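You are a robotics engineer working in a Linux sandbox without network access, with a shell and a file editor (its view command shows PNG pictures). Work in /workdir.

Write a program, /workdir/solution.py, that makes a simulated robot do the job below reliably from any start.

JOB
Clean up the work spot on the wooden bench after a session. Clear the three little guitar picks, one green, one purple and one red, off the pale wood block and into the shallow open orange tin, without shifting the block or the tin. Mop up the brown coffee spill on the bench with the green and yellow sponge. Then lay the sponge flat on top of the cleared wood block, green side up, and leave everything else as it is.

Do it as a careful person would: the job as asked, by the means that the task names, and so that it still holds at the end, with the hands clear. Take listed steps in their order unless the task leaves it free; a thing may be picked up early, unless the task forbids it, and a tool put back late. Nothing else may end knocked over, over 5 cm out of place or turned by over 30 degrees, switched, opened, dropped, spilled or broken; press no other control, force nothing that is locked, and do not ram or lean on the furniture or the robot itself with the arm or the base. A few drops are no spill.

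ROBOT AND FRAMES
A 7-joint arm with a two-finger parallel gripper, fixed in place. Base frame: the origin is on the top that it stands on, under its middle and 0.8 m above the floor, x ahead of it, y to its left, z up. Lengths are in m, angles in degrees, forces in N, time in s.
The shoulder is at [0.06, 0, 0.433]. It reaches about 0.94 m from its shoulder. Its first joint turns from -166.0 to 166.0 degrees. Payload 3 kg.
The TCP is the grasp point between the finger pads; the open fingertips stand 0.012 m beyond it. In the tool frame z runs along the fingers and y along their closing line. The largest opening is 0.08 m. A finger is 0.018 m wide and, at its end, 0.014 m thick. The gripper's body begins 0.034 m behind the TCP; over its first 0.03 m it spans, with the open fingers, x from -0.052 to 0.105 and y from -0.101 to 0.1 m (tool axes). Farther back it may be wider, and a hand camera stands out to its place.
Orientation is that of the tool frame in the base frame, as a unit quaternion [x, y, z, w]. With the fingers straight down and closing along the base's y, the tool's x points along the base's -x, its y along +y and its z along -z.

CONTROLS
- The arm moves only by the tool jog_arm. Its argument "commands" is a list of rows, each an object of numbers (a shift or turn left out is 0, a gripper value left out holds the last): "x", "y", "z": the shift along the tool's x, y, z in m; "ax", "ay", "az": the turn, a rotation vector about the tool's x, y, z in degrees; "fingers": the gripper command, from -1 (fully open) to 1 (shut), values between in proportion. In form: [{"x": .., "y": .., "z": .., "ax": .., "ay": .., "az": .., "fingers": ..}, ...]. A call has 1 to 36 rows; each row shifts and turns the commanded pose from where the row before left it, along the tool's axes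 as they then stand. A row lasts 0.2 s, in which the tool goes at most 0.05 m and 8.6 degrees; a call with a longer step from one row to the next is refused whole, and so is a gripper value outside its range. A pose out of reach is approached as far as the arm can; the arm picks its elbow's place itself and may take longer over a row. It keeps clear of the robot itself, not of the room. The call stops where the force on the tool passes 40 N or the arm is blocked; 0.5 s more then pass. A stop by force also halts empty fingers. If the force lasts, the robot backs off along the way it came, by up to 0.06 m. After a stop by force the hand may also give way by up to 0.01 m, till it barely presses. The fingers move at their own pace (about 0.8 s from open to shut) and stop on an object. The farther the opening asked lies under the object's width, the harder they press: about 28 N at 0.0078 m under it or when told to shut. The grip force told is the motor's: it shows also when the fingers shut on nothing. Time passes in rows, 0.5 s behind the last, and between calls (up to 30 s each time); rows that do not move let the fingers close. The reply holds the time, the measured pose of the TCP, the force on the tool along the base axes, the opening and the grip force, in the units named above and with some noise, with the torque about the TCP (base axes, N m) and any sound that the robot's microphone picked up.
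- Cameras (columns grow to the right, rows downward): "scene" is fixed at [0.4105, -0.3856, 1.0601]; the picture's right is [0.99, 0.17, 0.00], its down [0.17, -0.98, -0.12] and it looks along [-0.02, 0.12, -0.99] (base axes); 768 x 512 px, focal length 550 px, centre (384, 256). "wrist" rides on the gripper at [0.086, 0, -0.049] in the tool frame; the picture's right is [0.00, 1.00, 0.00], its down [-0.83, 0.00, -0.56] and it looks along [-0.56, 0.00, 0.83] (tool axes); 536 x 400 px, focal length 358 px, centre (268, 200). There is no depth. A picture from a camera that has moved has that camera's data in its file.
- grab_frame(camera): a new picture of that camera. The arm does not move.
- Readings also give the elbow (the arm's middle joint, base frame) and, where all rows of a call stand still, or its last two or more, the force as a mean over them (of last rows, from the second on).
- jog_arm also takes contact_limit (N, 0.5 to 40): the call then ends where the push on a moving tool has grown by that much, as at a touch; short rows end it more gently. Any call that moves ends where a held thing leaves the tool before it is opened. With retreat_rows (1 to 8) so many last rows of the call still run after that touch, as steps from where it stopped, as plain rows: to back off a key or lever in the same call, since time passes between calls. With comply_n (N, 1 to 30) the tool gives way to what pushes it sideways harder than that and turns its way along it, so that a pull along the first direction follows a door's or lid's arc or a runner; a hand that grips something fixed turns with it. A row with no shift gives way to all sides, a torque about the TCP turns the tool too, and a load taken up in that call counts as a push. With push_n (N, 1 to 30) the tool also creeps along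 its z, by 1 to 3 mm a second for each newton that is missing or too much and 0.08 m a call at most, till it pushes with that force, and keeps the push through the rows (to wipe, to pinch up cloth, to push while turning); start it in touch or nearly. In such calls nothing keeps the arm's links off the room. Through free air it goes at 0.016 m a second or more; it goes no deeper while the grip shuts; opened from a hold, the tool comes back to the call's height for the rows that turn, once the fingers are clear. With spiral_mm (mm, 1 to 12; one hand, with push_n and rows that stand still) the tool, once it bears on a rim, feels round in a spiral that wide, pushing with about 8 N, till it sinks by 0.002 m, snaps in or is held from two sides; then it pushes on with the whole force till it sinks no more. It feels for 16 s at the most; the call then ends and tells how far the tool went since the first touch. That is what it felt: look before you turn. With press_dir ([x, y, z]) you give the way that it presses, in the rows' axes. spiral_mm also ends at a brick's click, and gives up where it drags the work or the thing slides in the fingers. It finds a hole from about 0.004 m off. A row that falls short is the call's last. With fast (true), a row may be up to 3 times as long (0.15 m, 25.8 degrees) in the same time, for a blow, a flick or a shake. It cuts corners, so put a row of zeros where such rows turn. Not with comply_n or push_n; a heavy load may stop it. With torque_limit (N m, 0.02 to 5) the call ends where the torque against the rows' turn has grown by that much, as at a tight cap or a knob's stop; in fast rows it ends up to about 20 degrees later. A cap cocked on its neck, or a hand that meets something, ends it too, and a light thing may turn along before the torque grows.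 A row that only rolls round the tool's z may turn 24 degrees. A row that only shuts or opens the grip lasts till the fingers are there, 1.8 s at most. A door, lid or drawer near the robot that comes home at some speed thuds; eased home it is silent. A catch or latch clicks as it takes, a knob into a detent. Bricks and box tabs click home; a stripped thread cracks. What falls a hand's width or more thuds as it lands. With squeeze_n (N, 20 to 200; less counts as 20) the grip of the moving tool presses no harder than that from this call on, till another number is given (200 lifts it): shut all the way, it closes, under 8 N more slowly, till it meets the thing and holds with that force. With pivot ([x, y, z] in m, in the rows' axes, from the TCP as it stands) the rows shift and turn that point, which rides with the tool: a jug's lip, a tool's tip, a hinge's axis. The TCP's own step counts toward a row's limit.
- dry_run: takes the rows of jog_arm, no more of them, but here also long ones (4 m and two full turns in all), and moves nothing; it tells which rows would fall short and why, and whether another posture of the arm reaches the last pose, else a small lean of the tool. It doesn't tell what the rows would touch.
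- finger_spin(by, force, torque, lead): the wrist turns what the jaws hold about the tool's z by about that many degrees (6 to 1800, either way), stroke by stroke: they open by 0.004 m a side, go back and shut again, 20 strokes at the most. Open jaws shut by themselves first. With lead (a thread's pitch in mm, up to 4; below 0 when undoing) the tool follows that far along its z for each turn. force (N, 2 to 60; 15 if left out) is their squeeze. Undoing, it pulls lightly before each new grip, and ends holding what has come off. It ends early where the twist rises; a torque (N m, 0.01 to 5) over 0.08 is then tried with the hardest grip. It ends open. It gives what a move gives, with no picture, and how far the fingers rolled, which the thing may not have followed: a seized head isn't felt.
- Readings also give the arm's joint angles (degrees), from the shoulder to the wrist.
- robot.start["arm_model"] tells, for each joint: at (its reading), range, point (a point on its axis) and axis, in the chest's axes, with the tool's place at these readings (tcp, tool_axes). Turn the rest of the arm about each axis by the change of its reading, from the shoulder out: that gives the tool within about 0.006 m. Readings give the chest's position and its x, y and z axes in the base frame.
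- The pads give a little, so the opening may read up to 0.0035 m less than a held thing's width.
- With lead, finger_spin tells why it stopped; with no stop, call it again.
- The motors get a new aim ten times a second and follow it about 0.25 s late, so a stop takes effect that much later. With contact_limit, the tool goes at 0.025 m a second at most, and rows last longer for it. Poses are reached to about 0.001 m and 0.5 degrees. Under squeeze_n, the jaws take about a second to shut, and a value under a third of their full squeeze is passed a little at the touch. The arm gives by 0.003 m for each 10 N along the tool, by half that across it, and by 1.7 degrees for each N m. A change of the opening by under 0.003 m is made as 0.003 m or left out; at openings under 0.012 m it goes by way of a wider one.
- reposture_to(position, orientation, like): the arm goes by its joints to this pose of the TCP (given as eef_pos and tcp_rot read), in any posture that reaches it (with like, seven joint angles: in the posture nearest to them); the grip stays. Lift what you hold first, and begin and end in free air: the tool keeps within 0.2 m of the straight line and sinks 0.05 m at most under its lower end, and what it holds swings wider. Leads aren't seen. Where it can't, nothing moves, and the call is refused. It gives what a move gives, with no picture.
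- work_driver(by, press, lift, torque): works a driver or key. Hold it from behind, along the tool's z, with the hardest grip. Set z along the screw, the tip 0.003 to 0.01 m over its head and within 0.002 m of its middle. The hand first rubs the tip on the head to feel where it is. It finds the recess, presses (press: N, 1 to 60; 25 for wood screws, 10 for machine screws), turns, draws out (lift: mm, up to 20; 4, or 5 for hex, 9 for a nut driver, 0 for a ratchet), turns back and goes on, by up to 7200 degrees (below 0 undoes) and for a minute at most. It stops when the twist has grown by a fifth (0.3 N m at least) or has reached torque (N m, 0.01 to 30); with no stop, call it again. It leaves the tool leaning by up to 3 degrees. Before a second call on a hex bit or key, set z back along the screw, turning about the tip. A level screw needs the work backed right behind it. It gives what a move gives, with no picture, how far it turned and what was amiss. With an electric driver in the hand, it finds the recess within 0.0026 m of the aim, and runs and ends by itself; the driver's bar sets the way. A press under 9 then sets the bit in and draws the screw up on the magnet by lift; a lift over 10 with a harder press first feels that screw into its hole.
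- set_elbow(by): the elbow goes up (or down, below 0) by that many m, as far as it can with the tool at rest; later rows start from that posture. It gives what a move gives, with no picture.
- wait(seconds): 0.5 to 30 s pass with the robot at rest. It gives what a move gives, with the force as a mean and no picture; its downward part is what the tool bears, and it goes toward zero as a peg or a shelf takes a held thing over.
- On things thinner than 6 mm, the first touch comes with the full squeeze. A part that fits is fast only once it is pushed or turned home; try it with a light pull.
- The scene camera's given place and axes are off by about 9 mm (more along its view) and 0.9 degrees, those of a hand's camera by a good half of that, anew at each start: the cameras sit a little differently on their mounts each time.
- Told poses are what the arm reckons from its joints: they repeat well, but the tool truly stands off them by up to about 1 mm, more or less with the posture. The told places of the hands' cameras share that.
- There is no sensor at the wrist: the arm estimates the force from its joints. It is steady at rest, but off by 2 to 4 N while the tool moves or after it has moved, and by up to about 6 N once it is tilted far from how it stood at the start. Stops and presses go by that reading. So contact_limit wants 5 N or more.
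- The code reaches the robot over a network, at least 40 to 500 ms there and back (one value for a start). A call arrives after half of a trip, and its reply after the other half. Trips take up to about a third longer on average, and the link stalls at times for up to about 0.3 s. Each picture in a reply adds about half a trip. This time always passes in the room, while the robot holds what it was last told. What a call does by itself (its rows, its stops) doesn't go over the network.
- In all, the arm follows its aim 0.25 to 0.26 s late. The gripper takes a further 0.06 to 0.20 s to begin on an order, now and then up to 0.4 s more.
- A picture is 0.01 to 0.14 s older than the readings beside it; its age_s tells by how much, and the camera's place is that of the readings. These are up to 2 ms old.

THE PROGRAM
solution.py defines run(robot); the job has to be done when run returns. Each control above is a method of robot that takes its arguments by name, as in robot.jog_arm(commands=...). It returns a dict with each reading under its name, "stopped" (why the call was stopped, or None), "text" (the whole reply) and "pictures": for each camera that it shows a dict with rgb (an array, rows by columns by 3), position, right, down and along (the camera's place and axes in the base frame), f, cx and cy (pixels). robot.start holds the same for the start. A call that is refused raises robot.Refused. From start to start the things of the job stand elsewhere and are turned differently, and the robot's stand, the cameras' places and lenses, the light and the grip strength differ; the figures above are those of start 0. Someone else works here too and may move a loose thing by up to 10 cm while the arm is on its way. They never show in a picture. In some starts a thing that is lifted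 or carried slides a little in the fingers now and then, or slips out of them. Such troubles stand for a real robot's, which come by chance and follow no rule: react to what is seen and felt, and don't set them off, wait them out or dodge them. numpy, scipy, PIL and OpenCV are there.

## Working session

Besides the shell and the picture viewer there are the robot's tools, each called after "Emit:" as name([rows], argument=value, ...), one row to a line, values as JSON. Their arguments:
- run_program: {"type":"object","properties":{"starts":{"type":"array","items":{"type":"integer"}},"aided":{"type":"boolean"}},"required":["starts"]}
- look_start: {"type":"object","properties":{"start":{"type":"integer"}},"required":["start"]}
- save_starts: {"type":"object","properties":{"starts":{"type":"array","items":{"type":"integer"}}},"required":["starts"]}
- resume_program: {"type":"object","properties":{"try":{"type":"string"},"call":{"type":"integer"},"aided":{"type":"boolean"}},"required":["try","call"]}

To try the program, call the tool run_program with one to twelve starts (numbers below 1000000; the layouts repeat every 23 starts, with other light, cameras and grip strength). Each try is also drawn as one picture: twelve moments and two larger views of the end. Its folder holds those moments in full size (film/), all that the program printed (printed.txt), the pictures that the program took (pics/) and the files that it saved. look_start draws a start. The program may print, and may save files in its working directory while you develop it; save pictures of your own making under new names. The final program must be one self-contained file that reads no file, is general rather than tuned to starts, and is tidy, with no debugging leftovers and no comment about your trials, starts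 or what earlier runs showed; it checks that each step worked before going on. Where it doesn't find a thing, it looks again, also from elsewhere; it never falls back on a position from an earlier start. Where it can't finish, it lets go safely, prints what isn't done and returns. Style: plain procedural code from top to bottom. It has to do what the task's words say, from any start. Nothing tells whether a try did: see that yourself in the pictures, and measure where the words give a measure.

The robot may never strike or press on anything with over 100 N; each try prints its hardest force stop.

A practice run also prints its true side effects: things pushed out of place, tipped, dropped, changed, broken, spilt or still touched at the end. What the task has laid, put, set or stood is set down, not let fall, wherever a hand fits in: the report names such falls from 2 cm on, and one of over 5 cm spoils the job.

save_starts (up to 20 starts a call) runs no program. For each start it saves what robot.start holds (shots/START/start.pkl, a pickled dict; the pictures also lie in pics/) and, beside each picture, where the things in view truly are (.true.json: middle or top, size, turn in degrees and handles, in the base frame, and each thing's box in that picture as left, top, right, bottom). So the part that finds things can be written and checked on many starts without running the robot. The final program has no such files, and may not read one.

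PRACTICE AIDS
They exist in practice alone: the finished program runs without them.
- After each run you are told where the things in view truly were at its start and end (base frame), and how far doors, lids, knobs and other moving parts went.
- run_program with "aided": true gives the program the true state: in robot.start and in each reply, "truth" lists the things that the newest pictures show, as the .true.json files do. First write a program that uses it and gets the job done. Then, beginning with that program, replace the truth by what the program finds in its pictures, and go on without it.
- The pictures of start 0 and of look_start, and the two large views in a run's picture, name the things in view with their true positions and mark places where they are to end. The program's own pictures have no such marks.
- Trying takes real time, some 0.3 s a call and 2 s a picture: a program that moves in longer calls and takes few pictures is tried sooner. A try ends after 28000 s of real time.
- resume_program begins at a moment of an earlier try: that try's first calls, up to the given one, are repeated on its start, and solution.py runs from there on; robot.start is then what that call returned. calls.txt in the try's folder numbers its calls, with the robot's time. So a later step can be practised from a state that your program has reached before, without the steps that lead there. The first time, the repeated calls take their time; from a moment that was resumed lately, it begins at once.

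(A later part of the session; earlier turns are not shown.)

Emit:
run_program(starts=[107,108,109,110,111,112,113,114,115,116,117,118], aided=true)

```text
start 107: the program ran to its end; ended at 330 s after 194 calls; force stops 0; side effects: none; picture: runs/022_start107/film.png
truly, at the start (base frame, m): guitar pick middle [0.668, 0.203, 0.046], turned -104.0 degrees; orange pick tin middle [0.433, 0.098, 0.01], turned 153.0 degrees; guitar pick middle [0.7, 0.191, 0.046], turned 0.0 degrees; guitar pick middle [0.762, 0.197, 0.046], turned 51.0 degrees; sponge middle [0.862, 0.058, 0.016]; wood block middle [0.7, 0.193, 0.023], turned 0.0 degrees; cell tester test key middle [0.278, 0.247, 0.031], slid to -0.0 (shut 0.0, open 0.002); rechargeable cell middle [0.391, 0.223, 0.006], turned 0.0 degrees; rechargeable cell middle [0.355, 0.223, 0.006], turned 0.0 degrees; rechargeable cell middle [0.427, 0.223, 0.006], turned 0.0 degrees; mug middle [0.49, 0.45, 0.048], turned 40.0 degrees; cell tester middle [0.26, 0.263, 0.014], turned 0.0 degrees; rechargeable cell middle [0.463, 0.223, 0.006], turned 0.0 degrees; cell charger middle [0.27, 0.41, 0.015], turned 0.0 degrees; steel bookend middle [0.369, 0.54, 0.541], turned 0.0 degrees; CD case middle [0.422, 0.535, 0.543], turned 0.0 degrees
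truly, at the end (base frame, m): sponge middle [0.7, 0.191, 0.061]; wood block middle [0.7, 0.193, 0.023], turned 0.0 degrees; backup drive copy key middle [0.715, 0.332, 0.053], slid to -0.0 (shut 0.0, open 0.002); backup drive erase key middle [0.785, 0.332, 0.053], slid to -0.0 (shut 0.0, open 0.002); backup drive middle [0.75, 0.39, 0.025], turned 0.0 degrees; egg shaker middle [0.89, 0.213, 0.02], turned 30.0 degrees; rechargeable cell middle [0.427, 0.223, 0.006], turned 0.0 degrees; metronome tempo weight middle [0.98, 0.318, 0.14], slid to 0.04 (shut 0.0, open 0.075); rechargeable cell middle [0.391, 0.223, 0.006], turned 0.0 degrees; mug middle [0.49, 0.45, 0.048], turned 40.0 degrees; metronome release switch middle [0.98, 0.292, 0.036], turned to -7.0 degrees (shut -7.0, open 7.0); metronome pendulum middle [0.98, 0.323, 0.047], turned to -0.0 degrees (shut -32.0, open 32.0); metronome middle [0.98, 0.356, 0.11], turned 0.0 degrees; backup drive cord middle [0.792, 0.573, 0.034]; cell charger refresh key middle [0.31, 0.366, 0.033], slid to -0.0 (shut 0.0, open 0.002)
truly, parts that move: cell tester test key slides from 0 (shut) to 2 (open) mm: -0 at the start, -0 to -0 on the way, -0 at the end; backup drive copy key slides from 0 (shut) to 2 (open) mm: -0 at the start, -0 to -0 on the way, -0 at the end; backup drive erase key slides from 0 (shut) to 2 (open) mm: -0 at the start, -0 to -0 on the way, -0 at the end; metronome tempo weight slides from 0 (shut) to 75 (open) mm: 40 at the start, 40 to 40 on the way, 40 at the end; metronome release switch turns from -7 (shut) to 7 (open) degrees: -7 at the start, -7 to -7 on the way, -7 at the end; metronome pendulum turns from -32 (shut) to 32 (open) degrees: -0 at the start, -0 to -0 on the way, -0 at the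 end; cell charger refresh key slides from 0 (shut) to 2 (open) mm: -0 at the start, -0 to -0 on the way, -0 at the end
All done.
t 330.2 cpu 28

start 108: the program ran to its end; ended at 292 s after 194 calls; force stops 0; side effects: none; picture: runs/022_start108/film.png
truly, at the start (base frame, m): guitar pick middle [0.386, -0.205, 0.046], turned -45.0 degrees; orange pick tin middle [0.366, -0.088, 0.01], turned -36.0 degrees; guitar pick middle [0.422, -0.24, 0.046], turned -45.0 degrees; guitar pick middle [0.44, -0.269, 0.046], turned 35.0 degrees; sponge middle [0.51, -0.623, 0.016]; wood block middle [0.423, -0.239, 0.023], turned -45.0 degrees; backup drive copy key middle [0.528, -0.058, 0.053], slid to -0.0 (shut 0.0, open 0.002); backup drive erase key middle [0.578, -0.108, 0.053], slid to -0.0 (shut 0.0, open 0.002); backup drive middle [0.594, -0.042, 0.025], turned -45.0 degrees; backup drive plug middle [0.812, 0.077, 0.15], turned -45.0 degrees; mug middle [0.452, 0.184, 0.048], turned -5.0 degrees; backup drive cord middle [0.753, 0.057, 0.034]; rechargeable cell middle [0.277, -0.05, 0.006], turned -45.0 degrees; rechargeable cell middle [0.251, -0.024, 0.006], turned -45.0 degrees; metronome tempo weight middle [0.709, -0.349, 0.14], slid to 0.04 (shut 0.0, open 0.075); rechargeable cell middle [0.226, 0.001, 0.006], turned -45.0 degrees
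truly, at the end (base frame, m): guitar pick middle [0.356, -0.108, 0.006], turned 121.0 degrees; orange pick tin middle [0.366, -0.088, 0.01], turned -36.0 degrees; guitar pick middle [0.373, -0.097, 0.005], turned -148.0 degrees; guitar pick middle [0.362, -0.072, 0.005], turned 77.0 degrees; sponge middle [0.423, -0.237, 0.061]; wood block middle [0.423, -0.239, 0.023], turned -45.0 degrees; backup drive erase key middle [0.578, -0.108, 0.053], slid to -0.0 (shut 0.0, open 0.002); egg shaker middle [0.571, -0.359, 0.02], turned -15.0 degrees; rechargeable cell middle [0.277, -0.05, 0.006], turned -45.0 degrees; backup drive middle [0.594, -0.042, 0.025], turned -45.0 degrees; rechargeable cell middle [0.251, -0.024, 0.006], turned -45.0 degrees; metronome tempo weight middle [0.709, -0.349, 0.14], slid to 0.04 (shut 0.0, open 0.075); rechargeable cell middle [0.226, 0.001, 0.006], turned -45.0 degrees; metronome release switch middle [0.691, -0.366, 0.036], turned to -7.0 degrees (shut -7.0, open 7.0); metronome pendulum middle [0.713, -0.345, 0.047], turned to -0.0 degrees (shut -32.0, open 32.0); rechargeable cell middle [0.2, 0.027, 0.006], turned -45.0 degrees
truly, parts that move: backup drive copy key slides from 0 (shut) to 2 (open) mm: -0 at the start, -0 to -0 on the way, -0 at the end; backup drive erase key slides from 0 (shut) to 2 (open) mm: -0 at the start, -0 to -0 on the way, -0 at the end; metronome tempo weight slides from 0 (shut) to 75 (open) mm: 40 at the start, 40 to 40 on the way, 40 at the end; metronome release switch turns from -7 (shut) to 7 (open) degrees: -7 at the start, -7 to -7 on the way, -7 at the end; metronome pendulum turns from -32 (shut) to 32 (open) degrees: -0 at the start, -0 to -0 on the way, -0 at the end; cell tester test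 key slides from 0 (shut) to 2 (open) mm: -0 at the start, -0 to -0 on the way, -0 at the end; metronome winding key turns from 0 (shut) to 360 (open) degrees: 0 at the start, 0 to 0 on the way, 0 at the end
All done.
t 292.3 cpu 26

start 109: the program ran to its end; ended at 335 s after 235 calls; force stops 0; side effects: none; picture: runs/022_start109/film.png
truly, at the start (base frame, m): guitar pick middle [0.382, -0.141, 0.046], turned -173.0 degrees; orange pick tin middle [0.634, 0.005, 0.01], turned -144.0 degrees; guitar pick middle [0.343, -0.128, 0.046], turned 180.0 degrees; guitar pick middle [0.313, -0.116, 0.046], turned 7.0 degrees; sponge middle [0.272, 0.069, 0.016]; wood block middle [0.343, -0.13, 0.023], turned 180.0 degrees; backup drive erase key middle [0.215, -0.332, 0.053], slid to -0.0 (shut 0.0, open 0.002); rechargeable cell middle [0.58, -0.161, 0.006], turned 180.0 degrees; mug middle [0.51, -0.45, 0.048], turned -140.0 degrees; backup drive middle [0.25, -0.39, 0.025], turned 180.0 degrees; rechargeable cell middle [0.616, -0.161, 0.006], turned 180.0 degrees; rechargeable cell middle [0.652, -0.161, 0.006], turned 180.0 degrees; egg shaker middle [0.153, -0.15, 0.02], turned -150.0 degrees; rechargeable cell middle [0.688, -0.161, 0.006], turned 180.0 degrees; cell charger refresh key middle [0.69, -0.366, 0.033], slid to -0.0 (shut 0.0, open 0.002); metronome middle [0.063, -0.293, 0.11], turned 180.0 degrees
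truly, at the end (base frame, m): guitar pick middle [0.648, -0.01, 0.006], turned -167.0 degrees; orange pick tin middle [0.634, 0.005, 0.01], turned -144.0 degrees; guitar pick middle [0.624, 0.0, 0.006], turned 99.0 degrees; guitar pick middle [0.634, 0.005, 0.005], turned 59.0 degrees; sponge middle [0.345, -0.129, 0.061]; wood block middle [0.342, -0.131, 0.023], turned 180.0 degrees; backup drive middle [0.25, -0.39, 0.025], turned 180.0 degrees; rechargeable cell middle [0.58, -0.161, 0.006], turned 180.0 degrees; metronome middle [0.063, -0.293, 0.11], turned 180.0 degrees; rechargeable cell middle [0.616, -0.161, 0.006], turned 180.0 degrees; rechargeable cell middle [0.652, -0.161, 0.006], turned 180.0 degrees; mug middle [0.51, -0.45, 0.048], turned -140.0 degrees; rechargeable cell middle [0.688, -0.161, 0.006], turned 180.0 degrees; cell charger refresh key middle [0.69, -0.366, 0.033], slid to -0.0 (shut 0.0, open 0.002)
truly, parts that move: backup drive erase key slides from 0 (shut) to 2 (open) mm: -0 at the start, -0 to -0 on the way, -0 at the end; cell charger refresh key slides from 0 (shut) to 2 (open) mm: -0 at the start, -0 to -0 on the way, -0 at the end; metronome tempo weight slides from 0 (shut) to 75 (open) mm: 40 at the start, 40 to 40 on the way, 40 at the end; metronome pendulum turns from -32 (shut) to 32 (open) degrees: -0 at the start, -0 to -0 on the way, -0 at the end; backup drive copy key slides from 0 (shut) to 2 (open) mm: -0 at the start, -0 to -0 on the way, -0 at the end; metronome release switch turns from -7 (shut) to 7 (open) degrees: -7 at the start, -7 to -7 on the way, -7 at the end; cell tester test key slides from 0 (shut) to 2 (open) mm: -0 at the start, -0 to -0 on the way, -0 at the end
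All done.
t 334.9 cpu 28

start 110: the program ran to its end; ended at 279 s after 209 calls; force stops 0; side effects: none; picture: runs/022_start110/film.png
truly, at the start (base frame, m): guitar pick middle [0.353, 0.143, 0.046], turned -140.0 degrees; orange pick tin middle [0.108, 0.269, 0.01], turned 38.0 degrees; guitar pick middle [0.382, 0.128, 0.046], turned 0.0 degrees; guitar pick middle [0.408, 0.127, 0.046], turned -109.0 degrees; sponge middle [0.61, 0.037, 0.016]; wood block middle [0.382, 0.13, 0.023], turned 0.0 degrees; backup drive copy key middle [0.365, 0.332, 0.053], slid to -0.0 (shut 0.0, open 0.002); backup drive erase key middle [0.435, 0.332, 0.053], slid to -0.0 (shut 0.0, open 0.002); backup drive middle [0.4, 0.39, 0.025], turned 0.0 degrees; rechargeable cell middle [0.145, 0.161, 0.006], turned 0.0 degrees; metronome tempo weight middle [0.662, 0.255, 0.14], slid to 0.04 (shut 0.0, open 0.075); egg shaker middle [0.572, 0.15, 0.02], turned 30.0 degrees; backup drive cord middle [0.442, 0.573, 0.034]; backup drive plug middle [0.47, 0.629, 0.15], turned 0.0 degrees; metronome middle [0.662, 0.293, 0.11], turned 0.0 degrees; steel bookend middle [0.403, 0.54, 0.541], turned 0.0 degrees
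truly, at the end (base frame, m): orange pick tin middle [0.108, 0.269, 0.01], turned 39.0 degrees; sponge middle [0.382, 0.131, 0.061]; wood block middle [0.382, 0.131, 0.023], turned -1.0 degrees; backup drive copy key middle [0.365, 0.332, 0.053], slid to -0.0 (shut 0.0, open 0.002); backup drive erase key middle [0.435, 0.332, 0.053], slid to -0.0 (shut 0.0, open 0.002); egg shaker middle [0.572, 0.15, 0.02], turned 30.0 degrees; backup drive middle [0.4, 0.39, 0.025], turned 0.0 degrees; metronome tempo weight middle [0.662, 0.255, 0.14], slid to 0.04 (shut 0.0, open 0.075); metronome release switch middle [0.662, 0.229, 0.036], turned to -7.0 degrees (shut -7.0, open 7.0); metronome pendulum middle [0.662, 0.26, 0.047], turned to -0.0 degrees (shut -32.0, open 32.0); metronome middle [0.662, 0.293, 0.11], turned 0.0 degrees; mug middle [0.14, 0.45, 0.048], turned 40.0 degrees
truly, parts that move: backup drive copy key slides from 0 (shut) to 2 (open) mm: -0 at the start, -0 to -0 on the way, -0 at the end; backup drive erase key slides from 0 (shut) to 2 (open) mm: -0 at the start, -0 to -0 on the way, -0 at the end; metronome tempo weight slides from 0 (shut) to 75 (open) mm: 40 at the start, 40 to 40 on the way, 40 at the end; metronome release switch turns from -7 (shut) to 7 (open) degrees: -7 at the start, -7 to -7 on the way, -7 at the end; metronome pendulum turns from -32 (shut) to 32 (open) degrees: -0 at the start, -0 to -0 on the way, -0 at the end; metronome winding key turns from 0 (shut) to 360 (open) degrees: 0 at the start, 0 to 0 on the way, 0 at the end; cell charger refresh key slides from 0 (shut) to 2 (open) mm: -0 at the start, -0 to -0 on the way, -0 at the end; cell tester test key slides from 0 (shut) to 2 (open) mm: -0 at the start, -0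 to -0 on the way, -0 at the end
All done.
t 278.9 cpu 25

start 111: the program ran to its end; ended at 253 s after 200 calls; force stops 0; side effects: none; picture: runs/022_start111/film.png
truly, at the start (base frame, m): guitar pick middle [0.39, 0.123, 0.046], turned -107.0 degrees; orange pick tin middle [0.282, 0.124, 0.01], turned 175.0 degrees; guitar pick middle [0.43, 0.128, 0.046], turned 0.0 degrees; guitar pick middle [0.461, 0.118, 0.046], turned 173.0 degrees; sponge middle [0.712, 0.015, 0.016]; wood block middle [0.43, 0.13, 0.023], turned 0.0 degrees; backup drive erase key middle [0.485, 0.332, 0.053], slid to -0.0 (shut 0.0, open 0.002); backup drive copy key middle [0.415, 0.332, 0.053], slid to -0.0 (shut 0.0, open 0.002); metronome tempo weight middle [0.71, 0.255, 0.14], slid to 0.04 (shut 0.0, open 0.075); backup drive middle [0.45, 0.39, 0.025], turned 0.0 degrees; metronome middle [0.71, 0.293, 0.11], turned 0.0 degrees; egg shaker middle [0.62, 0.15, 0.02], turned 30.0 degrees; metronome pendulum middle [0.71, 0.26, 0.047], turned to -0.0 degrees (shut -32.0, open 32.0); metronome release switch middle [0.71, 0.229, 0.036], turned to -7.0 degrees (shut -7.0, open 7.0); backup drive cord middle [0.492, 0.573, 0.034]; rechargeable cell middle [0.193, 0.16, 0.006], turned 0.0 degrees
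truly, at the end (base frame, m): orange pick tin middle [0.282, 0.124, 0.01], turned 175.0 degrees; sponge middle [0.43, 0.129, 0.061]; wood block middle [0.43, 0.131, 0.023], turned 0.0 degrees; backup drive copy key middle [0.415, 0.332, 0.053], slid to -0.0 (shut 0.0, open 0.002); backup drive erase key middle [0.485, 0.332, 0.053], slid to -0.0 (shut 0.0, open 0.002); egg shaker middle [0.62, 0.15, 0.02], turned 30.0 degrees; rechargeable cell middle [0.193, 0.16, 0.006], turned 0.0 degrees; backup drive middle [0.45, 0.39, 0.025], turned 0.0 degrees; metronome release switch middle [0.71, 0.229, 0.036], turned to -7.0 degrees (shut -7.0, open 7.0); metronome pendulum middle [0.71, 0.26, 0.047], turned to -0.0 degrees (shut -32.0, open 32.0); metronome middle [0.71, 0.293, 0.11], turned 0.0 degrees; mug middle [0.19, 0.45, 0.048], turned 40.0 degrees
truly, parts that move: backup drive erase key slides from 0 (shut) to 2 (open) mm: -0 at the start, -0 to -0 on the way, -0 at the end; backup drive copy key slides from 0 (shut) to 2 (open) mm: -0 at the start, -0 to -0 on the way, -0 at the end; metronome tempo weight slides from 0 (shut) to 75 (open) mm: 40 at the start, 40 to 40 on the way, 40 at the end; metronome pendulum turns from -32 (shut) to 32 (open) degrees: -0 at the start, -0 to -0 on the way, -0 at the end; metronome release switch turns from -7 (shut) to 7 (open) degrees: -7 at the start, -7 to -7 on the way, -7 at the end; cell charger refresh key slides from 0 (shut) to 2 (open) mm: -0 at the start, -0 to -0 on the way, -0 at the end
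All done.
t 252.5 cpu 30

start 112: the program ran to its end; ended at 202 s after 151 calls; force stops 1, the hardest at 40 N; side effects: none; picture: runs/022_start112/film.png
truly, at the start (base frame, m): guitar pick middle [0.395, 0.124, 0.046], turned -94.0 degrees; orange pick tin middle [0.262, 0.267, 0.01], turned -159.0 degrees; guitar pick middle [0.443, 0.128, 0.046], turned 0.0 degrees; guitar pick middle [0.504, 0.141, 0.046], turned 151.0 degrees; sponge middle [0.417, -0.052, 0.016]; wood block middle [0.443, 0.13, 0.023], turned 0.0 degrees; backup drive copy key middle [0.415, 0.332, 0.053], slid to -0.0 (shut 0.0, open 0.002); mug middle [0.19, 0.45, 0.048], turned 40.0 degrees; backup drive erase key middle [0.485, 0.332, 0.053], slid to -0.0 (shut 0.0, open 0.002); backup drive middle [0.45, 0.39, 0.025], turned 0.0 degrees; rechargeable cell middle [0.206, 0.161, 0.006], turned 0.0 degrees; rechargeable cell middle [0.17, 0.161, 0.006], turned 0.0 degrees; rechargeable cell middle [0.134, 0.161, 0.006], turned 0.0 degrees; cell charger refresh key middle [0.01, 0.366, 0.033], slid to -0.0 (shut 0.0, open 0.002); backup drive cord middle [0.492, 0.573, 0.034]; cell charger middle [-0.03, 0.41, 0.015], turned 0.0 degrees
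truly, at the end (base frame, m): guitar pick middle [0.27, 0.275, 0.006], turned -46.0 degrees; orange pick tin middle [0.262, 0.267, 0.01], turned -159.0 degrees; guitar pick middle [0.256, 0.291, 0.005], turned 44.0 degrees; guitar pick middle [0.27, 0.253, 0.005], turned 178.0 degrees; sponge middle [0.417, -0.052, 0.016]; wood block middle [0.443, 0.131, 0.023], turned 0.0 degrees; rechargeable cell middle [0.206, 0.161, 0.006], turned 0.0 degrees; rechargeable cell middle [0.17, 0.161, 0.006], turned 0.0 degrees; backup drive copy key middle [0.415, 0.332, 0.053], slid to -0.0 (shut 0.0, open 0.002); rechargeable cell middle [0.134, 0.161, 0.006], turned 0.0 degrees; mug middle [0.19, 0.45, 0.048], turned 40.0 degrees; backup drive erase key middle [0.485, 0.332, 0.053], slid to -0.0 (shut 0.0, open 0.002); cell charger refresh key middle [0.01, 0.366, 0.033], slid to -0.0 (shut 0.0, open 0.002); backup drive middle [0.45, 0.39, 0.025], turned 0.0 degrees; cell charger middle [-0.03, 0.41, 0.015], turned 0.0 degrees; backup drive cord middle [0.492, 0.573, 0.034]
truly, parts that move: backup drive copy key slides from 0 (shut) to 2 (open) mm: -0 at the start, -0 to -0 on the way, -0 at the end; backup drive erase key slides from 0 (shut) to 2 (open) mm: -0 at the start, -0 to -0 on the way, -0 at the end; cell charger refresh key slides from 0 (shut) to 2 (open) mm: -0 at the start, -0 to -0 on the way, -0 at the end; metronome release switch turns from -7 (shut) to 7 (open) degrees: -7 at the start, -7 to -7 on the way, -7 at the end; metronome pendulum turns from -32 (shut) to 32 (open) degrees: -0 at the start, -0 to -0 on the way, -0 at the end
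Stopped, as the sponge can't be brought to the spill.
Not done, or not seen to be: mopping up the spill; laying the sponge on the block.
t 201.7 cpu 24

start 113: the program ran to its end; ended at 476 s after 373 calls; force stops 0; side effects: none; picture: runs/022_start113/film.png
truly, at the start (base frame, m): guitar pick middle [0.41, 0.115, 0.046], turned 86.0 degrees; orange pick tin middle [0.415, 0.234, 0.01], turned -59.0 degrees; guitar pick middle [0.458, 0.128, 0.046], turned 0.0 degrees; guitar pick middle [0.491, 0.126, 0.046], turned 130.0 degrees; sponge middle [0.705, -0.085, 0.016]; wood block middle [0.458, 0.13, 0.023], turned 0.0 degrees; backup drive copy key middle [0.415, 0.332, 0.053], slid to -0.0 (shut 0.0, open 0.002); backup drive erase key middle [0.485, 0.332, 0.053], slid to -0.0 (shut 0.0, open 0.002); backup drive middle [0.45, 0.39, 0.025], turned 0.0 degrees; rechargeable cell middle [0.221, 0.161, 0.006], turned 0.0 degrees; mug middle [0.19, 0.45, 0.048], turned 40.0 degrees; rechargeable cell middle [0.185, 0.161, 0.006], turned 0.0 degrees; metronome tempo weight middle [0.738, 0.255, 0.14], slid to 0.04 (shut 0.0, open 0.075); egg shaker middle [0.648, 0.15, 0.02], turned 30.0 degrees; rechargeable cell middle [0.149, 0.161, 0.006], turned 0.0 degrees; backup drive cord middle [0.492, 0.573, 0.034]
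truly, at the end (base frame, m): guitar pick middle [0.417, 0.225, 0.005], turned 54.0 degrees; orange pick tin middle [0.415, 0.234, 0.01], turned -59.0 degrees; guitar pick middle [0.404, 0.243, 0.006], turned 38.0 degrees; sponge middle [0.459, 0.129, 0.062]; wood block middle [0.458, 0.129, 0.023], turned 1.0 degrees; backup drive erase key middle [0.485, 0.332, 0.053], slid to -0.0 (shut 0.0, open 0.002); egg shaker middle [0.648, 0.15, 0.02], turned 30.0 degrees; rechargeable cell middle [0.221, 0.161, 0.006], turned 0.0 degrees; backup drive middle [0.45, 0.39, 0.025], turned 0.0 degrees; rechargeable cell middle [0.185, 0.161, 0.006], turned 0.0 degrees; metronome tempo weight middle [0.738, 0.255, 0.14], slid to 0.04 (shut 0.0, open 0.075); rechargeable cell middle [0.149, 0.161, 0.006], turned 0.0 degrees; metronome release switch middle [0.738, 0.229, 0.036], turned to -7.0 degrees (shut -7.0, open 7.0); metronome pendulum middle [0.738, 0.26, 0.047], turned to -0.0 degrees (shut -32.0, open 32.0); metronome middle [0.738, 0.293, 0.11], turned 0.0 degrees; metronome winding key middle [0.811, 0.312, 0.04], turned to 0.0 degrees (shut 0.0, open 360.0)
truly, parts that move: backup drive copy key slides from 0 (shut) to 2 (open) mm: -0 at the start, -0 to -0 on the way, -0 at the end; backup drive erase key slides from 0 (shut) to 2 (open) mm: -0 at the start, -0 to -0 on the way, -0 at the end; metronome tempo weight slides from 0 (shut) to 75 (open) mm: 40 at the start, 40 to 40 on the way, 40 at the end; metronome release switch turns from -7 (shut) to 7 (open) degrees: -7 at the start, -7 to -7 on the way, -7 at the end; metronome pendulum turns from -32 (shut) to 32 (open) degrees: -0 at the start, -0 to -0 on the way, -0 at the end; metronome winding key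 turns from 0 (shut) to 360 (open) degrees: 0 at the start, 0 to 0 on the way, 0 at the end; cell charger refresh key slides from 0 (shut) to 2 (open) mm: -0 at the start, -0 to -0 on the way, -0 at the end
Not done, or not seen to be: putting all picks into the tin.
t 475.5 cpu 44

start 114: the program ran to its end; ended at 268 s after 235 calls; force stops 0; side effects: none; picture: runs/022_start114/film.png
truly, at the start (base frame, m): guitar pick middle [0.58, 0.104, 0.046], turned -29.0 degrees; orange pick tin middle [0.622, -0.031, 0.01], turned 43.0 degrees; guitar pick middle [0.6, 0.089, 0.046], turned 0.0 degrees; guitar pick middle [0.643, 0.078, 0.046], turned 128.0 degrees; sponge middle [0.92, 0.054, 0.016]; wood block middle [0.6, 0.091, 0.023], turned 0.0 degrees; mug middle [0.39, 0.45, 0.048], turned 40.0 degrees; backup drive copy key middle [0.615, 0.332, 0.053], slid to -0.0 (shut 0.0, open 0.002); rechargeable cell middle [0.363, 0.122, 0.006], turned 0.0 degrees; rechargeable cell middle [0.327, 0.122, 0.006], turned 0.0 degrees; rechargeable cell middle [0.291, 0.122, 0.006], turned 0.0 degrees; rechargeable cell middle [0.255, 0.122, 0.006], turned 0.0 degrees; backup drive middle [0.65, 0.39, 0.025], turned 0.0 degrees; cell tester test key middle [0.178, 0.145, 0.031], slid to -0.0 (shut 0.0, open 0.002); backup drive erase key middle [0.685, 0.332, 0.053], slid to -0.0 (shut 0.0, open 0.002); cell tester middle [0.16, 0.161, 0.014], turned 0.0 degrees
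truly, at the end (base frame, m): guitar pick middle [0.607, -0.043, 0.005], turned -126.0 degrees; orange pick tin middle [0.622, -0.031, 0.01], turned 43.0 degrees; guitar pick middle [0.629, -0.03, 0.006], turned -70.0 degrees; guitar pick middle [0.602, -0.014, 0.005], turned 21.0 degrees; sponge middle [0.92, 0.054, 0.016]; wood block middle [0.601, 0.091, 0.023], turned 0.0 degrees; cell tester test key middle [0.178, 0.145, 0.031], slid to -0.0 (shut 0.0, open 0.002); cell tester middle [0.16, 0.161, 0.014], turned 0.0 degrees; rechargeable cell middle [0.255, 0.122, 0.006], turned 0.0 degrees; rechargeable cell middle [0.291, 0.122, 0.006], turned 0.0 degrees; rechargeable cell middle [0.327, 0.122, 0.006], turned 0.0 degrees; rechargeable cell middle [0.363, 0.122, 0.006], turned 0.0 degrees; cell charger middle [0.17, 0.41, 0.015], turned 0.0 degrees; mug middle [0.39, 0.45, 0.048], turned 40.0 degrees; gold plug of the brown lead middle [0.04, 0.344, 0.008], turned 180.0 degrees; lead tester test key middle [-0.04, 0.208, 0.053], slid to -0.0 (shut 0.0, open 0.002)
truly, parts that move: backup drive copy key slides from 0 (shut) to 2 (open) mm: -0 at the start, -0 to -0 on the way, -0 at the end; cell tester test key slides from 0 (shut) to 2 (open) mm: -0 at the start, -0 to -0 on the way, -0 at the end; backup drive erase key slides from 0 (shut) to 2 (open) mm: -0 at the start, -0 to -0 on the way, -0 at the end; metronome tempo weight slides from 0 (shut) to 75 (open) mm: 40 at the start, 40 to 40 on the way, 40 at the end; metronome release switch turns from -7 (shut) to 7 (open) degrees: -7 at the start, -7 to -7 on the way, -7 at the end; metronome pendulum turns from -32 (shut) to 32 (open) degrees: -0 at the start, -0 to -0 on the way, -0 at the end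; cell charger refresh key slides from 0 (shut) to 2 (open) mm: -0 at the start, -0 to -0 on the way, -0 at the end; lead tester test key slides from 0 (shut) to 2 (open) mm: -0 at the start, -0 to -0 on the way, -0 at the end
Stopped, as the tin wasn't found.
Not done, or not seen to be: putting all picks into the tin; mopping up the spill; laying the sponge on the block.
t 268.3 cpu 23

start 115: the program ran to its end; ended at 289 s after 213 calls; force stops 0; side effects: none; picture: runs/022_start115/film.png
truly, at the start (base frame, m): guitar pick middle [0.433, -0.195, 0.046], turned -140.0 degrees; orange pick tin middle [0.309, -0.17, 0.01], turned 140.0 degrees; guitar pick middle [0.463, -0.244, 0.046], turned -45.0 degrees; guitar pick middle [0.499, -0.279, 0.046], turned -45.0 degrees; sponge middle [0.66, -0.528, 0.016]; wood block middle [0.465, -0.243, 0.023], turned -45.0 degrees; egg shaker middle [0.613, -0.363, 0.02], turned -15.0 degrees; rechargeable cell middle [0.319, -0.053, 0.006], turned -45.0 degrees; backup drive copy key middle [0.599, -0.129, 0.053], slid to -0.0 (shut 0.0, open 0.002); backup drive erase key middle [0.648, -0.179, 0.053], slid to -0.0 (shut 0.0, open 0.002); metronome tempo weight middle [0.751, -0.352, 0.14], slid to 0.04 (shut 0.0, open 0.075); rechargeable cell middle [0.293, -0.028, 0.006], turned -45.0 degrees
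truly, at the end (base frame, m): orange pick tin middle [0.309, -0.17, 0.01], turned 140.0 degrees; guitar pick middle [0.312, -0.167, 0.005], turned -18.0 degrees; sponge middle [0.465, -0.245, 0.061]; wood block middle [0.465, -0.243, 0.023], turned -45.0 degrees; backup drive copy key middle [0.599, -0.129, 0.053], slid to -0.0 (shut 0.0, open 0.002); backup drive erase key middle [0.648, -0.179, 0.053], slid to -0.0 (shut 0.0, open 0.002); egg shaker middle [0.613, -0.363, 0.02], turned -15.0 degrees; backup drive middle [0.665, -0.113, 0.025], turned -45.0 degrees; metronome tempo weight middle [0.751, -0.352, 0.14], slid to 0.04 (shut 0.0, open 0.075); metronome release switch middle [0.733, -0.37, 0.036], turned to -7.0 degrees (shut -7.0, open 7.0); metronome pendulum middle [0.754, -0.349, 0.047], turned to -0.0 degrees (shut -32.0, open 32.0); metronome middle [0.777, -0.326, 0.11], turned -45.0 degrees; mug middle [0.523, 0.113, 0.048], turned -5.0 degrees; cell tester test key middle [0.204, 0.094, 0.031], slid to -0.0 (shut 0.0, open 0.002)
truly, parts that move: backup drive copy key slides from 0 (shut) to 2 (open) mm: -0 at the start, -0 to -0 on the way, -0 at the end; backup drive erase key slides from 0 (shut) to 2 (open) mm: -0 at the start, -0 to -0 on the way, -0 at the end; metronome tempo weight slides from 0 (shut) to 75 (open) mm: 40 at the start, 40 to 40 on the way, 40 at the end; metronome release switch turns from -7 (shut) to 7 (open) degrees: -7 at the start, -7 to -7 on the way, -7 at the end; metronome pendulum turns from -32 (shut) to 32 (open) degrees: -0 at the start, -0 to -0 on the way, -0 at the end; cell tester test key slides from 0 (shut) to 2 (open) mm: -0 at the start, -0 to -0 on the way, -0 at the end; cell charger refresh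 key slides from 0 (shut) to 2 (open) mm: -0 at the start, -0 to -0 on the way, -0 at the end
All done.
t 288.7 cpu 32

start 116: the program ran to its end; ended at 272 s after 208 calls; force stops 0; side effects: none; picture: runs/022_start116/film.png
truly, at the start (base frame, m): guitar pick middle [0.387, 0.117, 0.046], turned -139.0 degrees; orange pick tin middle [0.3, 0.278, 0.01], turned 113.0 degrees; guitar pick middle [0.444, 0.128, 0.046], turned 0.0 degrees; guitar pick middle [0.488, 0.14, 0.046], turned -168.0 degrees; sponge middle [0.725, 0.025, 0.016]; wood block middle [0.444, 0.13, 0.023], turned 0.0 degrees; egg shaker middle [0.634, 0.15, 0.02], turned 30.0 degrees; metronome tempo weight middle [0.724, 0.255, 0.14], slid to 0.04 (shut 0.0, open 0.075)
truly, at the end (base frame, m): guitar pick middle [0.319, 0.29, 0.006], turned 135.0 degrees; orange pick tin middle [0.3, 0.278, 0.01], turned 113.0 degrees; guitar pick middle [0.285, 0.27, 0.005], turned 88.0 degrees; guitar pick middle [0.303, 0.286, 0.005], turned -136.0 degrees; sponge middle [0.448, 0.13, 0.061]; wood block middle [0.446, 0.131, 0.023], turned 0.0 degrees; backup drive copy key middle [0.415, 0.332, 0.053], slid to -0.0 (shut 0.0, open 0.002); backup drive erase key middle [0.485, 0.332, 0.053], slid to -0.0 (shut 0.0, open 0.002); egg shaker middle [0.634, 0.15, 0.02], turned 30.0 degrees; rechargeable cell middle [0.207, 0.161, 0.006], turned 0.0 degrees; backup drive middle [0.45, 0.39, 0.025], turned 0.0 degrees; rechargeable cell middle [0.171, 0.161, 0.006], turned 0.0 degrees; metronome tempo weight middle [0.724, 0.255, 0.14], slid to 0.04 (shut 0.0, open 0.075); metronome release switch middle [0.724, 0.229, 0.036], turned to -7.0 degrees (shut -7.0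, open 7.0); metronome pendulum middle [0.724, 0.26, 0.047], turned to -0.0 degrees (shut -32.0, open 32.0); metronome middle [0.724, 0.293, 0.11], turned 0.0 degrees
truly, parts that move: metronome tempo weight slides from 0 (shut) to 75 (open) mm: 40 at the start, 40 to 40 on the way, 40 at the end; backup drive erase key slides from 0 (shut) to 2 (open) mm: -0 at the start, -0 to -0 on the way, -0 at the end; backup drive copy key slides from 0 (shut) to 2 (open) mm: -0 at the start, -0 to -0 on the way, -0 at the end; metronome release switch turns from -7 (shut) to 7 (open) degrees: -7 at the start, -7 to -7 on the way, -7 at the end; metronome pendulum turns from -32 (shut) to 32 (open) degrees: -0 at the start, -0 to -0 on the way, -0 at the end; cell charger refresh key slides from 0 (shut) to 2 (open) mm: -0 at the start, -0 to -0 on the way, -0 at the end
All done.
t 271.8 cpu 28

start 117: the program ran to its end; ended at 306 s after 224 calls; force stops 0; side effects: none; picture: runs/022_start117/film.png
truly, at the start (base frame, m): guitar pick middle [0.667, 0.103, 0.046], turned -175.0 degrees; orange pick tin middle [0.508, 0.278, 0.01], turned -140.0 degrees; guitar pick middle [0.7, 0.099, 0.046], turned 0.0 degrees; guitar pick middle [0.738, 0.119, 0.046], turned 180.0 degrees; sponge middle [0.881, -0.01, 0.016]; wood block middle [0.7, 0.101, 0.023], turned 0.0 degrees
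truly, at the end (base frame, m): orange pick tin middle [0.508, 0.278, 0.01], turned -141.0 degrees; sponge middle [0.7, 0.101, 0.061]; wood block middle [0.699, 0.101, 0.023], turned 0.0 degrees; backup drive copy key middle [0.715, 0.332, 0.053], slid to -0.0 (shut 0.0, open 0.002); egg shaker middle [0.89, 0.121, 0.02], turned 30.0 degrees; backup drive erase key middle [0.785, 0.332, 0.053], slid to -0.0 (shut 0.0, open 0.002); rechargeable cell middle [0.427, 0.132, 0.006], turned 0.0 degrees; metronome tempo weight middle [0.98, 0.226, 0.14], slid to 0.04 (shut 0.0, open 0.075); rechargeable cell middle [0.391, 0.132, 0.006], turned 0.0 degrees; backup drive middle [0.75, 0.39, 0.025], turned 0.0 degrees; metronome release switch middle [0.98, 0.2, 0.036], turned to -7.0 degrees (shut -7.0, open 7.0); metronome pendulum middle [0.98, 0.231, 0.047], turned to -0.0 degrees (shut -32.0, open 32.0); rechargeable cell middle [0.355, 0.132, 0.006], turned 0.0 degrees; metronome middle [0.98, 0.264, 0.11], turned 0.0 degrees; mug middle [0.49, 0.45, 0.048], turned 40.0 degrees
truly, parts that move: backup drive copy key slides from 0 (shut) to 2 (open) mm: -0 at the start, -0 to -0 on the way, -0 at the end; cell tester test key slides from 0 (shut) to 2 (open) mm: -0 at the start, -0 to -0 on the way, -0 at the end; backup drive erase key slides from 0 (shut) to 2 (open) mm: -0 at the start, -0 to -0 on the way, -0 at the end; metronome tempo weight slides from 0 (shut) to 75 (open) mm: 40 at the start, 40 to 40 on the way, 40 at the end; metronome release switch turns from -7 (shut) to 7 (open) degrees: -7 at the start, -7 to -7 on the way, -7 at the end; metronome pendulum turns from -32 (shut) to 32 (open) degrees: -0 at the start, -0 to -0 on the way, -0 at the end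; cell charger refresh key slides from 0 (shut) to 2 (open) mm: -0 at the start, -0 to -0 on the way, -0 at the end; metronome winding key turns from 0 (shut) to 360 (open) degrees: 0 at the start, 0 to 0 on the way, 0 at the end
All done.
t 306.4 cpu 33

start 118: the program ran to its end; ended at 293 s after 194 calls; force stops 0; side effects: none; picture: runs/022_start118/film.png
truly, at the start (base frame, m): guitar pick middle [0.266, 0.447, 0.046], turned 45.0 degrees; orange pick tin middle [0.18, 0.27, 0.01], turned -123.0 degrees; guitar pick middle [0.301, 0.482, 0.046], turned 45.0 degrees; guitar pick middle [0.314, 0.513, 0.046], turned -170.0 degrees; sponge middle [0.489, 0.517, 0.016]; wood block middle [0.3, 0.484, 0.023], turned 45.0 degrees; backup drive copy key middle [0.13, 0.599, 0.053], slid to -0.0 (shut 0.0, open 0.002); backup drive erase key middle [0.179, 0.648, 0.053], slid to -0.0 (shut 0.0, open 0.002); backup drive middle [0.113, 0.665, 0.025], turned 45.0 degrees; rechargeable cell middle [0.111, 0.338, 0.006], turned 45.0 degrees; rechargeable cell middle [0.085, 0.312, 0.006], turned 45.0 degrees; rechargeable cell middle [0.06, 0.287, 0.006], turned 45.0 degrees; rechargeable cell middle [0.034, 0.261, 0.006], turned 45.0 degrees; cell tester test key middle [-0.037, 0.223, 0.031], slid to -0.0 (shut 0.0, open 0.002); cell tester middle [-0.061, 0.222, 0.014], turned 45.0 degrees; cell charger refresh key middle [-0.181, 0.337, 0.033], slid to -0.0 (shut 0.0, open 0.002)
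truly, at the end (base frame, m): guitar pick middle [0.188, 0.278, 0.005], turned 109.0 degrees; orange pick tin middle [0.18, 0.27, 0.01], turned -123.0 degrees; guitar pick middle [0.187, 0.286, 0.007], turned 107.0 degrees; guitar pick middle [0.187, 0.268, 0.006], turned 169.0 degrees; sponge middle [0.3, 0.484, 0.061]; wood block middle [0.301, 0.485, 0.023], turned 45.0 degrees; egg shaker middle [0.42, 0.632, 0.02], turned 75.0 degrees; rechargeable cell middle [0.111, 0.338, 0.006], turned 45.0 degrees; backup drive middle [0.113, 0.665, 0.025], turned 45.0 degrees; rechargeable cell middle [0.085, 0.312, 0.006], turned 45.0 degrees; rechargeable cell middle [0.06, 0.287, 0.006], turned 45.0 degrees; metronome release switch middle [0.428, 0.752, 0.036], turned to -7.0 degrees (shut -7.0, open 7.0); metronome pendulum middle [0.406, 0.774, 0.047], turned to -0.0 degrees (shut -32.0, open 32.0); metronome middle [0.383, 0.796, 0.11], turned 45.0 degrees; rechargeable cell middle [0.034, 0.261, 0.006], turned 45.0 degrees; cell tester test key middle [-0.037, 0.223, 0.031], slid to -0.0 (shut 0.0, open 0.002)
truly, parts that move: backup drive copy key slides from 0 (shut) to 2 (open) mm: -0 at the start, -0 to -0 on the way, -0 at the end; backup drive erase key slides from 0 (shut) to 2 (open) mm: -0 at the start, -0 to -0 on the way, -0 at the end; cell tester test key slides from 0 (shut) to 2 (open) mm: -0 at the start, -0 to -0 on the way, -0 at the end; cell charger refresh key slides from 0 (shut) to 2 (open) mm: -0 at the start, -0 to -0 on the way, -0 at the end; metronome release switch turns from -7 (shut) to 7 (open) degrees: -7 at the start, -7 to -7 on the way, -7 at the end; metronome pendulum turns from -32 (shut) to 32 (open) degrees: -0 at the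 start, -0 to -0 on the way, -0 at the end
All done.
t 292.7 cpu 27
```

```bash
cd /workdir/work; python3 summ.py 022; cat lg.sh; cat pics.py; tail -22 ../runs/022_start112/log.txt | cut -c1-260; grep -n 'force' ../runs/022_start112/log.txt | cut -c1-300
```

```text
022_start107 (10.2) h P h P h P G shift@154 W B (10.5) D | in tin:3 bl0 tin0 sp2 z0.061 wz0.021
022_start108 (9.8) h P h P h P G W B (10.2) D | in tin:3 bl0 tin0 sp2 z0.061 wz0.019
022_start109 (9.0) h P h P h P G W B (10.5) D | in tin:3 bl1 tin0 sp4 z0.061 wz0.019
022_start110 (10.3) h P h P h P G W B (9.9) D | in tin:3 bl1 tin0 sp0 z0.061 wz0.020
022_start111 (10.1) h P notin@53 h P h P notin@125 G W B (7.5) D | in tin:3 bl1 tin0 sp2 z0.061 wz0.019
022_start112 (10.2) h P h P h P h P | in tin:3 bl1 tin0 sp185 z0.016 
022_start113 (9.8) h P h P h P COUNT SEARCH B (10.0) G W B (10.4) D | in tin:2 bl1 tin0 sp1 z0.062 wz0.020
022_start114 (8.6) h P notin@55 h P notin@99 notin@102 h P notin@126 notin@135 notin@141 notin@142 notin@159 notin@175 notin@184 notin@195 notin@206 notin@215 notin@224 notin@229 notin@235 | in tin:3 bl1 tin0 sp321 z0.016 
022_start115 (10.2) h P h P h P SHIFT G shift@160 G W B (10.0) D | in tin:3 bl0 tin0 sp2 z0.061 wz0.021
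022_start116 (10.2) h P h P h P G W B (10.1) D | in tin:3 bl2 tin0 sp2 z0.061 wz0.020
022_start117 (8.8) h P h P slip@76 <heard: thud>@76 h P h P SHIFT G shift@171 G W B (10.1) D | in tin:3 bl1 tin0 sp1 z0.061 wz0.019
022_start118 (10.6) h P h P h P G W B (10.3) D | in tin:3 bl1 tin0 sp1 z0.061 wz0.020
#!/bin/bash
# lg.sh run from to : compact log between call numbers
f=$(ls -d /workdir/runs/$1* | head -1)/log.txt
awk -v a=$2 -v b=$3 '/^#/{n=substr($1,2)+0} n>=a&&n<=b' $f | sed -e 's/ PIC \(wrist\|scene\).*/ PIC \1/' -e "s/\['mean force.*\]//" -e 's/stopped in row \([0-9]*\): the force on the tool changed.*ask/TOUCH\1/' -e 's/; the commanded pose.\{0,20\}//' -e 's/, /,/g' -e 's/jog_ //' -e 's/misfit/mf/g' -e 's/cut:False,//g' -e 's/ *([0-9.]*s)//' | cut -c1-${4:-200}
import glob,re,sys
def piclist(d):
    """[(call number, camera, file stem, following log lines)]"""
    fs=sorted(f[:-4] for f in glob.glob(d+'/pics/*.png') if not f.split('/')[-1].startswith('000_'))
    L=open(d+'/log.txt').read().split('\n'); out=[]
    for i,l in enumerate(L):
        m=re.match(r'#(\d+) PIC (\w+)',l)
        if m:
            nxt=[]
            for x in L[i+1:]:
                if x.startswith('#'): break
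                nxt.append(x)
            out.append([int(m.group(1)),m.group(2),None,'\n'.join(nxt),l])
    assert len(out)==len(fs),(len(out),len(fs))
    for o,f in zip(out,fs): o[2]=f
    return out
if __name__=='__main__':
    from mont import mont
    d=glob.glob('/workdir/runs/'+sys.argv[1]+'*')[0]; P=piclist(d); sel=sys.argv[4:]
    fs=[p[2]+'.png' for p in P if str(p[0]) in sel or any(not s.isdigit() and s in p[3] for s in sel)]
    print([(p[0],p[2].split('/')[-1][:3]) for p in P if p[2]+'.png' in fs])
    mont(fs,'/workdir/work/o.png',int(sys.argv[2]),scale=float(sys.argv[3]))
  = see_tin  -> {xy:[0.2623,0.2674],yaw:111.1,z:0,cut:False,misfit:1.04} (0.0s)
  = loose_picks  -> [] (0.4s)
  = put_pick  -> None (1.8s)
#143 jog_ 1  t189.6 [0.2385, 0.2577, 0.1651] y203 p0 F [0.6, 0.9, -0.3] op 0.0795 g 0.0 q [55, 3, 0, 170, 1, 7, 32]   
#144 repo 0  t191.1 [0.3236, 0.2228, 0.1648] y188 p-0 F [0.9, -0.5, -0.8] op 0.0795 g 0.1 q [40, 6, 0, 165, 0, 9, 32]   
#145 repo 0  t192.6 [0.4236, 0.1347, 0.1647] y169 p-0 F [-0.3, 1.2, -1.2] op 0.0795 g 0.1 q [21, 10, 0, 158, 0, 12, 32]   
#146 PIC wrist [('orange', [0.262, 0.267, 0.01], -159.0), ('guitar', [0.256, 0.291, 0.005], 44.0), ('guitar', [0.27, 0.253, 0.005], 178.0), ('sponge', [0.417, -0.052, 0.016], None), ('wood b', [0.443, 0.131, 0.023], 0.0)]
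  = loose_picks  -> [] (0.3s)
  = clear_picks  -> True (12.7s)
>> mop_spill
#147 repo 0  t195.5 [0.3507, 0.208, 0.1649] y184 p0 F [1.7, 1.0, 0.9] op 0.0795 g 0.0 q [35, 7, 1, 163, -1, 10, 33]   
#148 repo 0  t196.9 [0.2377, 0.2635, 0.1654] y204 p-0 F [1.0, 1.5, -2.1] op 0.0795 g 0.1 q [55, 4, 1, 170, -2, 7, 34]   
#149 jog_ 1  t197.8 [0.2372, 0.2629, 0.1297] y204 p0 F [0.5, -1.2, -0.5] op 0.0795 g 0.1 q [56, 13, -1, 168, -3, -1, 35]   
#150 PIC wrist [('guitar', [0.27, 0.275, 0.006], -46.0), ('orange', [0.262, 0.267, 0.01], -159.0), ('guitar', [0.256, 0.291, 0.005], 44.0), ('guitar', [0.27, 0.253, 0.005], 178.0), ('sponge', [0.417, -0.052, 0.016], None), ('wood b', [0.443, 0.131, 0.023], 0.0
  = see_spill  -> {xy:[0.2689,0.269],yaw:20.48,length:0.1055,cut:False,z:0} (0.0s)
  = plan_wipe [arr(637, 2),0] -> [None,inf] (0.4s)
  = plan_wipe [arr(637, 2),15] -> [None,inf] (0.4s)
  = plan_wipe [arr(637, 2),25] -> [None,inf] (0.2s)
  = plan_wipe [arr(637, 2),-12] -> [None,inf] (0.5s)
>> let_go
#151 jog_ 3  t201.7 [0.2378, 0.2638, 0.1993] y204 p0 F [0.9, 0.0, -0.2] op 0.0795 g 0.0 q [53, -6, 3, 171, 2, 15, 31]   
  = let_go  -> None (0.0s)
69:#42 jog_ 1  t63.1 [0.4998, 0.1369, 0.1077] y263 p0 F [1.0, -1.1, 0.4] op 0.031 g 0.0 q [16, 27, 1, 142, -2, 11, -65]   ['mean force: [0.93, -1.11, 0.44]']
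71:#44 jog_ 13  cont t67.5 [0.5001, 0.1366, 0.0571] y264 p-0 F [1.0, 1.7, -0.9] op 0.031 g 0.3 q [16, 36, 1, 138, -2, 6, -65] stopped in row 12: the force on the tool changed by as much as was ask  
72:#45 jog_ 1  t68.6 [0.5, 0.1366, 0.0571] y264 p-0 F [0.8, 1.9, -1.6] op 0.0235 g 11.9 q [16, 36, 1, 138, -2, 6, -65]   ['mean force: [0.84, 1.84, -1.32]']
88:#56 jog_ 1  t81.6 [0.269, 0.2477, 0.0174] y-69 p-0 F [0.1, 0.7, -0.7] op 0.0315 g 0.1 q [51, 42, -3, 156, -6, -17, -56]   ['mean force: [0.15, 0.71, -0.77]']
91:#59 jog_ 1  t85.2 [0.2686, 0.248, 0.0777] y-69 p-0 F [1.6, -0.4, 0.8] op 0.08 g 0.1 q [51, 27, -2, 162, -7, -10, -55]   ['mean force: [1.52, -0.49, 0.77]']
114:#70 jog_ 1  t98.3 [0.4423, 0.137, 0.1077] y251 p-0 F [-0.6, -1.6, 1.6] op 0.0315 g 0.0 q [20, 24, 0, 151, -1, 5, -51]   ['mean force: [-0.57, -1.75, 1.49]']
116:#72 jog_ 13  cont t102.5 [0.4428, 0.1365, 0.0574] y251 p-0 F [0.9, -2.2, 1.3] op 0.0315 g 0.1 q [18, 34, 1, 147, -1, -1, -51] stopped in row 11: the force on the tool changed by as much as was ask  
117:#73 jog_ 1  t103.7 [0.4428, 0.1365, 0.0574] y251 p-0 F [0.7, -1.7, 0.5] op 0.0235 g 12.0 q [18, 34, 1, 147, -1, -1, -51]   ['mean force: [0.74, -1.73, 0.64]']
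141:#90 jog_ 1  t123.5 [0.2509, 0.2949, 0.0186] y-69 p0 F [-0.5, 0.6, -0.3] op 0.0315 g 0.0 q [58, 41, -2, 152, -4, -13, -50]   ['mean force: [-0.51, 0.75, -0.35]']
144:#93 jog_ 1  t126.9 [0.2512, 0.2946, 0.0787] y-69 p0 F [0.5, 0.8, -1.5] op 0.08 g 0.0 q [58, 27, -2, 158, -5, -5, -50]   ['mean force: [0.53, 0.73, -1.4]']
167:#105 jog_ 1  t141.9 [0.3984, 0.1229, 0.1075] y199 p-0 F [-1.0, 0.8, 1.2] op 0.0315 g 0.0 q [20, 21, 0, 159, 1, 0, 0]   ['mean force: [-0.94, 0.87, 1.35]']
169:#107 jog_ 12  cont t146.0 [0.3996, 0.1228, 0.0571] y199 p-0 F [0.9, -1.2, -0.2] op 0.0315 g 0.0 q [20, 32, 0, 155, 1, -7, 0] stopped in row 10: the force on the tool changed by as much as was ask  
170:#108 jog_ 1  t147.4 [0.3999, 0.1232, 0.0584] y199 p-0 F [-0.4, -0.9, 3.8] op 0.0245 g 0.1 q [20, 32, 0, 155, 1, -7, 0] stopped in row 1: the force on the tool passed its limit at 40 N (the   ['mean force: [0.41, -0.97, 1.02]']
171:#109 jog_ 1  t148.5 [0.399, 0.1234, 0.0585] y199 p-0 F [-0.3, -1.1, 3.7] op 0.0312 g 0.0 q [20, 32, 0, 155, 1, -7, 0]   ['mean force: [-0.08, -1.03, 3.7]']
176:#111 jog_ 1  t151.2 [0.3997, 0.1224, 0.0868] y199 p-0 F [-0.7, -0.2, 0.2] op 0.08 g 0.1 q [20, 26, 0, 158, 1, -3, 0]   ['mean force: [-0.77, -0.2, 0.16]']
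192:#119 jog_ 1  t160.5 [0.4035, 0.1199, 0.1079] y154 p-0 F [0.7, -0.5, -0.9] op 0.0312 g 0.0 q [20, 21, -1, 158, 1, 0, 46]   ['mean force: [0.57, -0.75, -0.74]']
194:#121 jog_ 12  cont t164.4 [0.4036, 0.1214, 0.0572] y153 p-0 F [-0.2, 0.2, 0.5] op 0.0312 g 0.1 q [19, 33, 0, 154, 1, -7, 46] stopped in row 10: the force on the tool changed by as much as was ask  
195:#122 jog_ 1  t165.6 [0.4035, 0.1213, 0.0572] y153 p-0 F [0.3, 0.1, 0.0] op 0.0235 g 11.9 q [19, 33, 0, 154, 1, -7, 46]   ['mean force: [0.18, -0.1, 0.21]']
215:#136 jog_ 1  t181.7 [0.2732, 0.2791, 0.0183] y201 p-0 F [-1.8, -0.9, -0.1] op 0.0315 g 0.2 q [53, 41, 0, 152, 1, -13, 31]   ['mean force: [-1.76, -0.95, -0.04]']
218:#139 jog_ 1  t185.4 [0.2727, 0.2788, 0.0781] y201 p-0 F [0.9, 0.1, -0.7] op 0.0795 g 0.1 q [53, 27, 0, 158, 2, -6, 31]   ['mean force: [1.04, -0.02, -0.78]']
```

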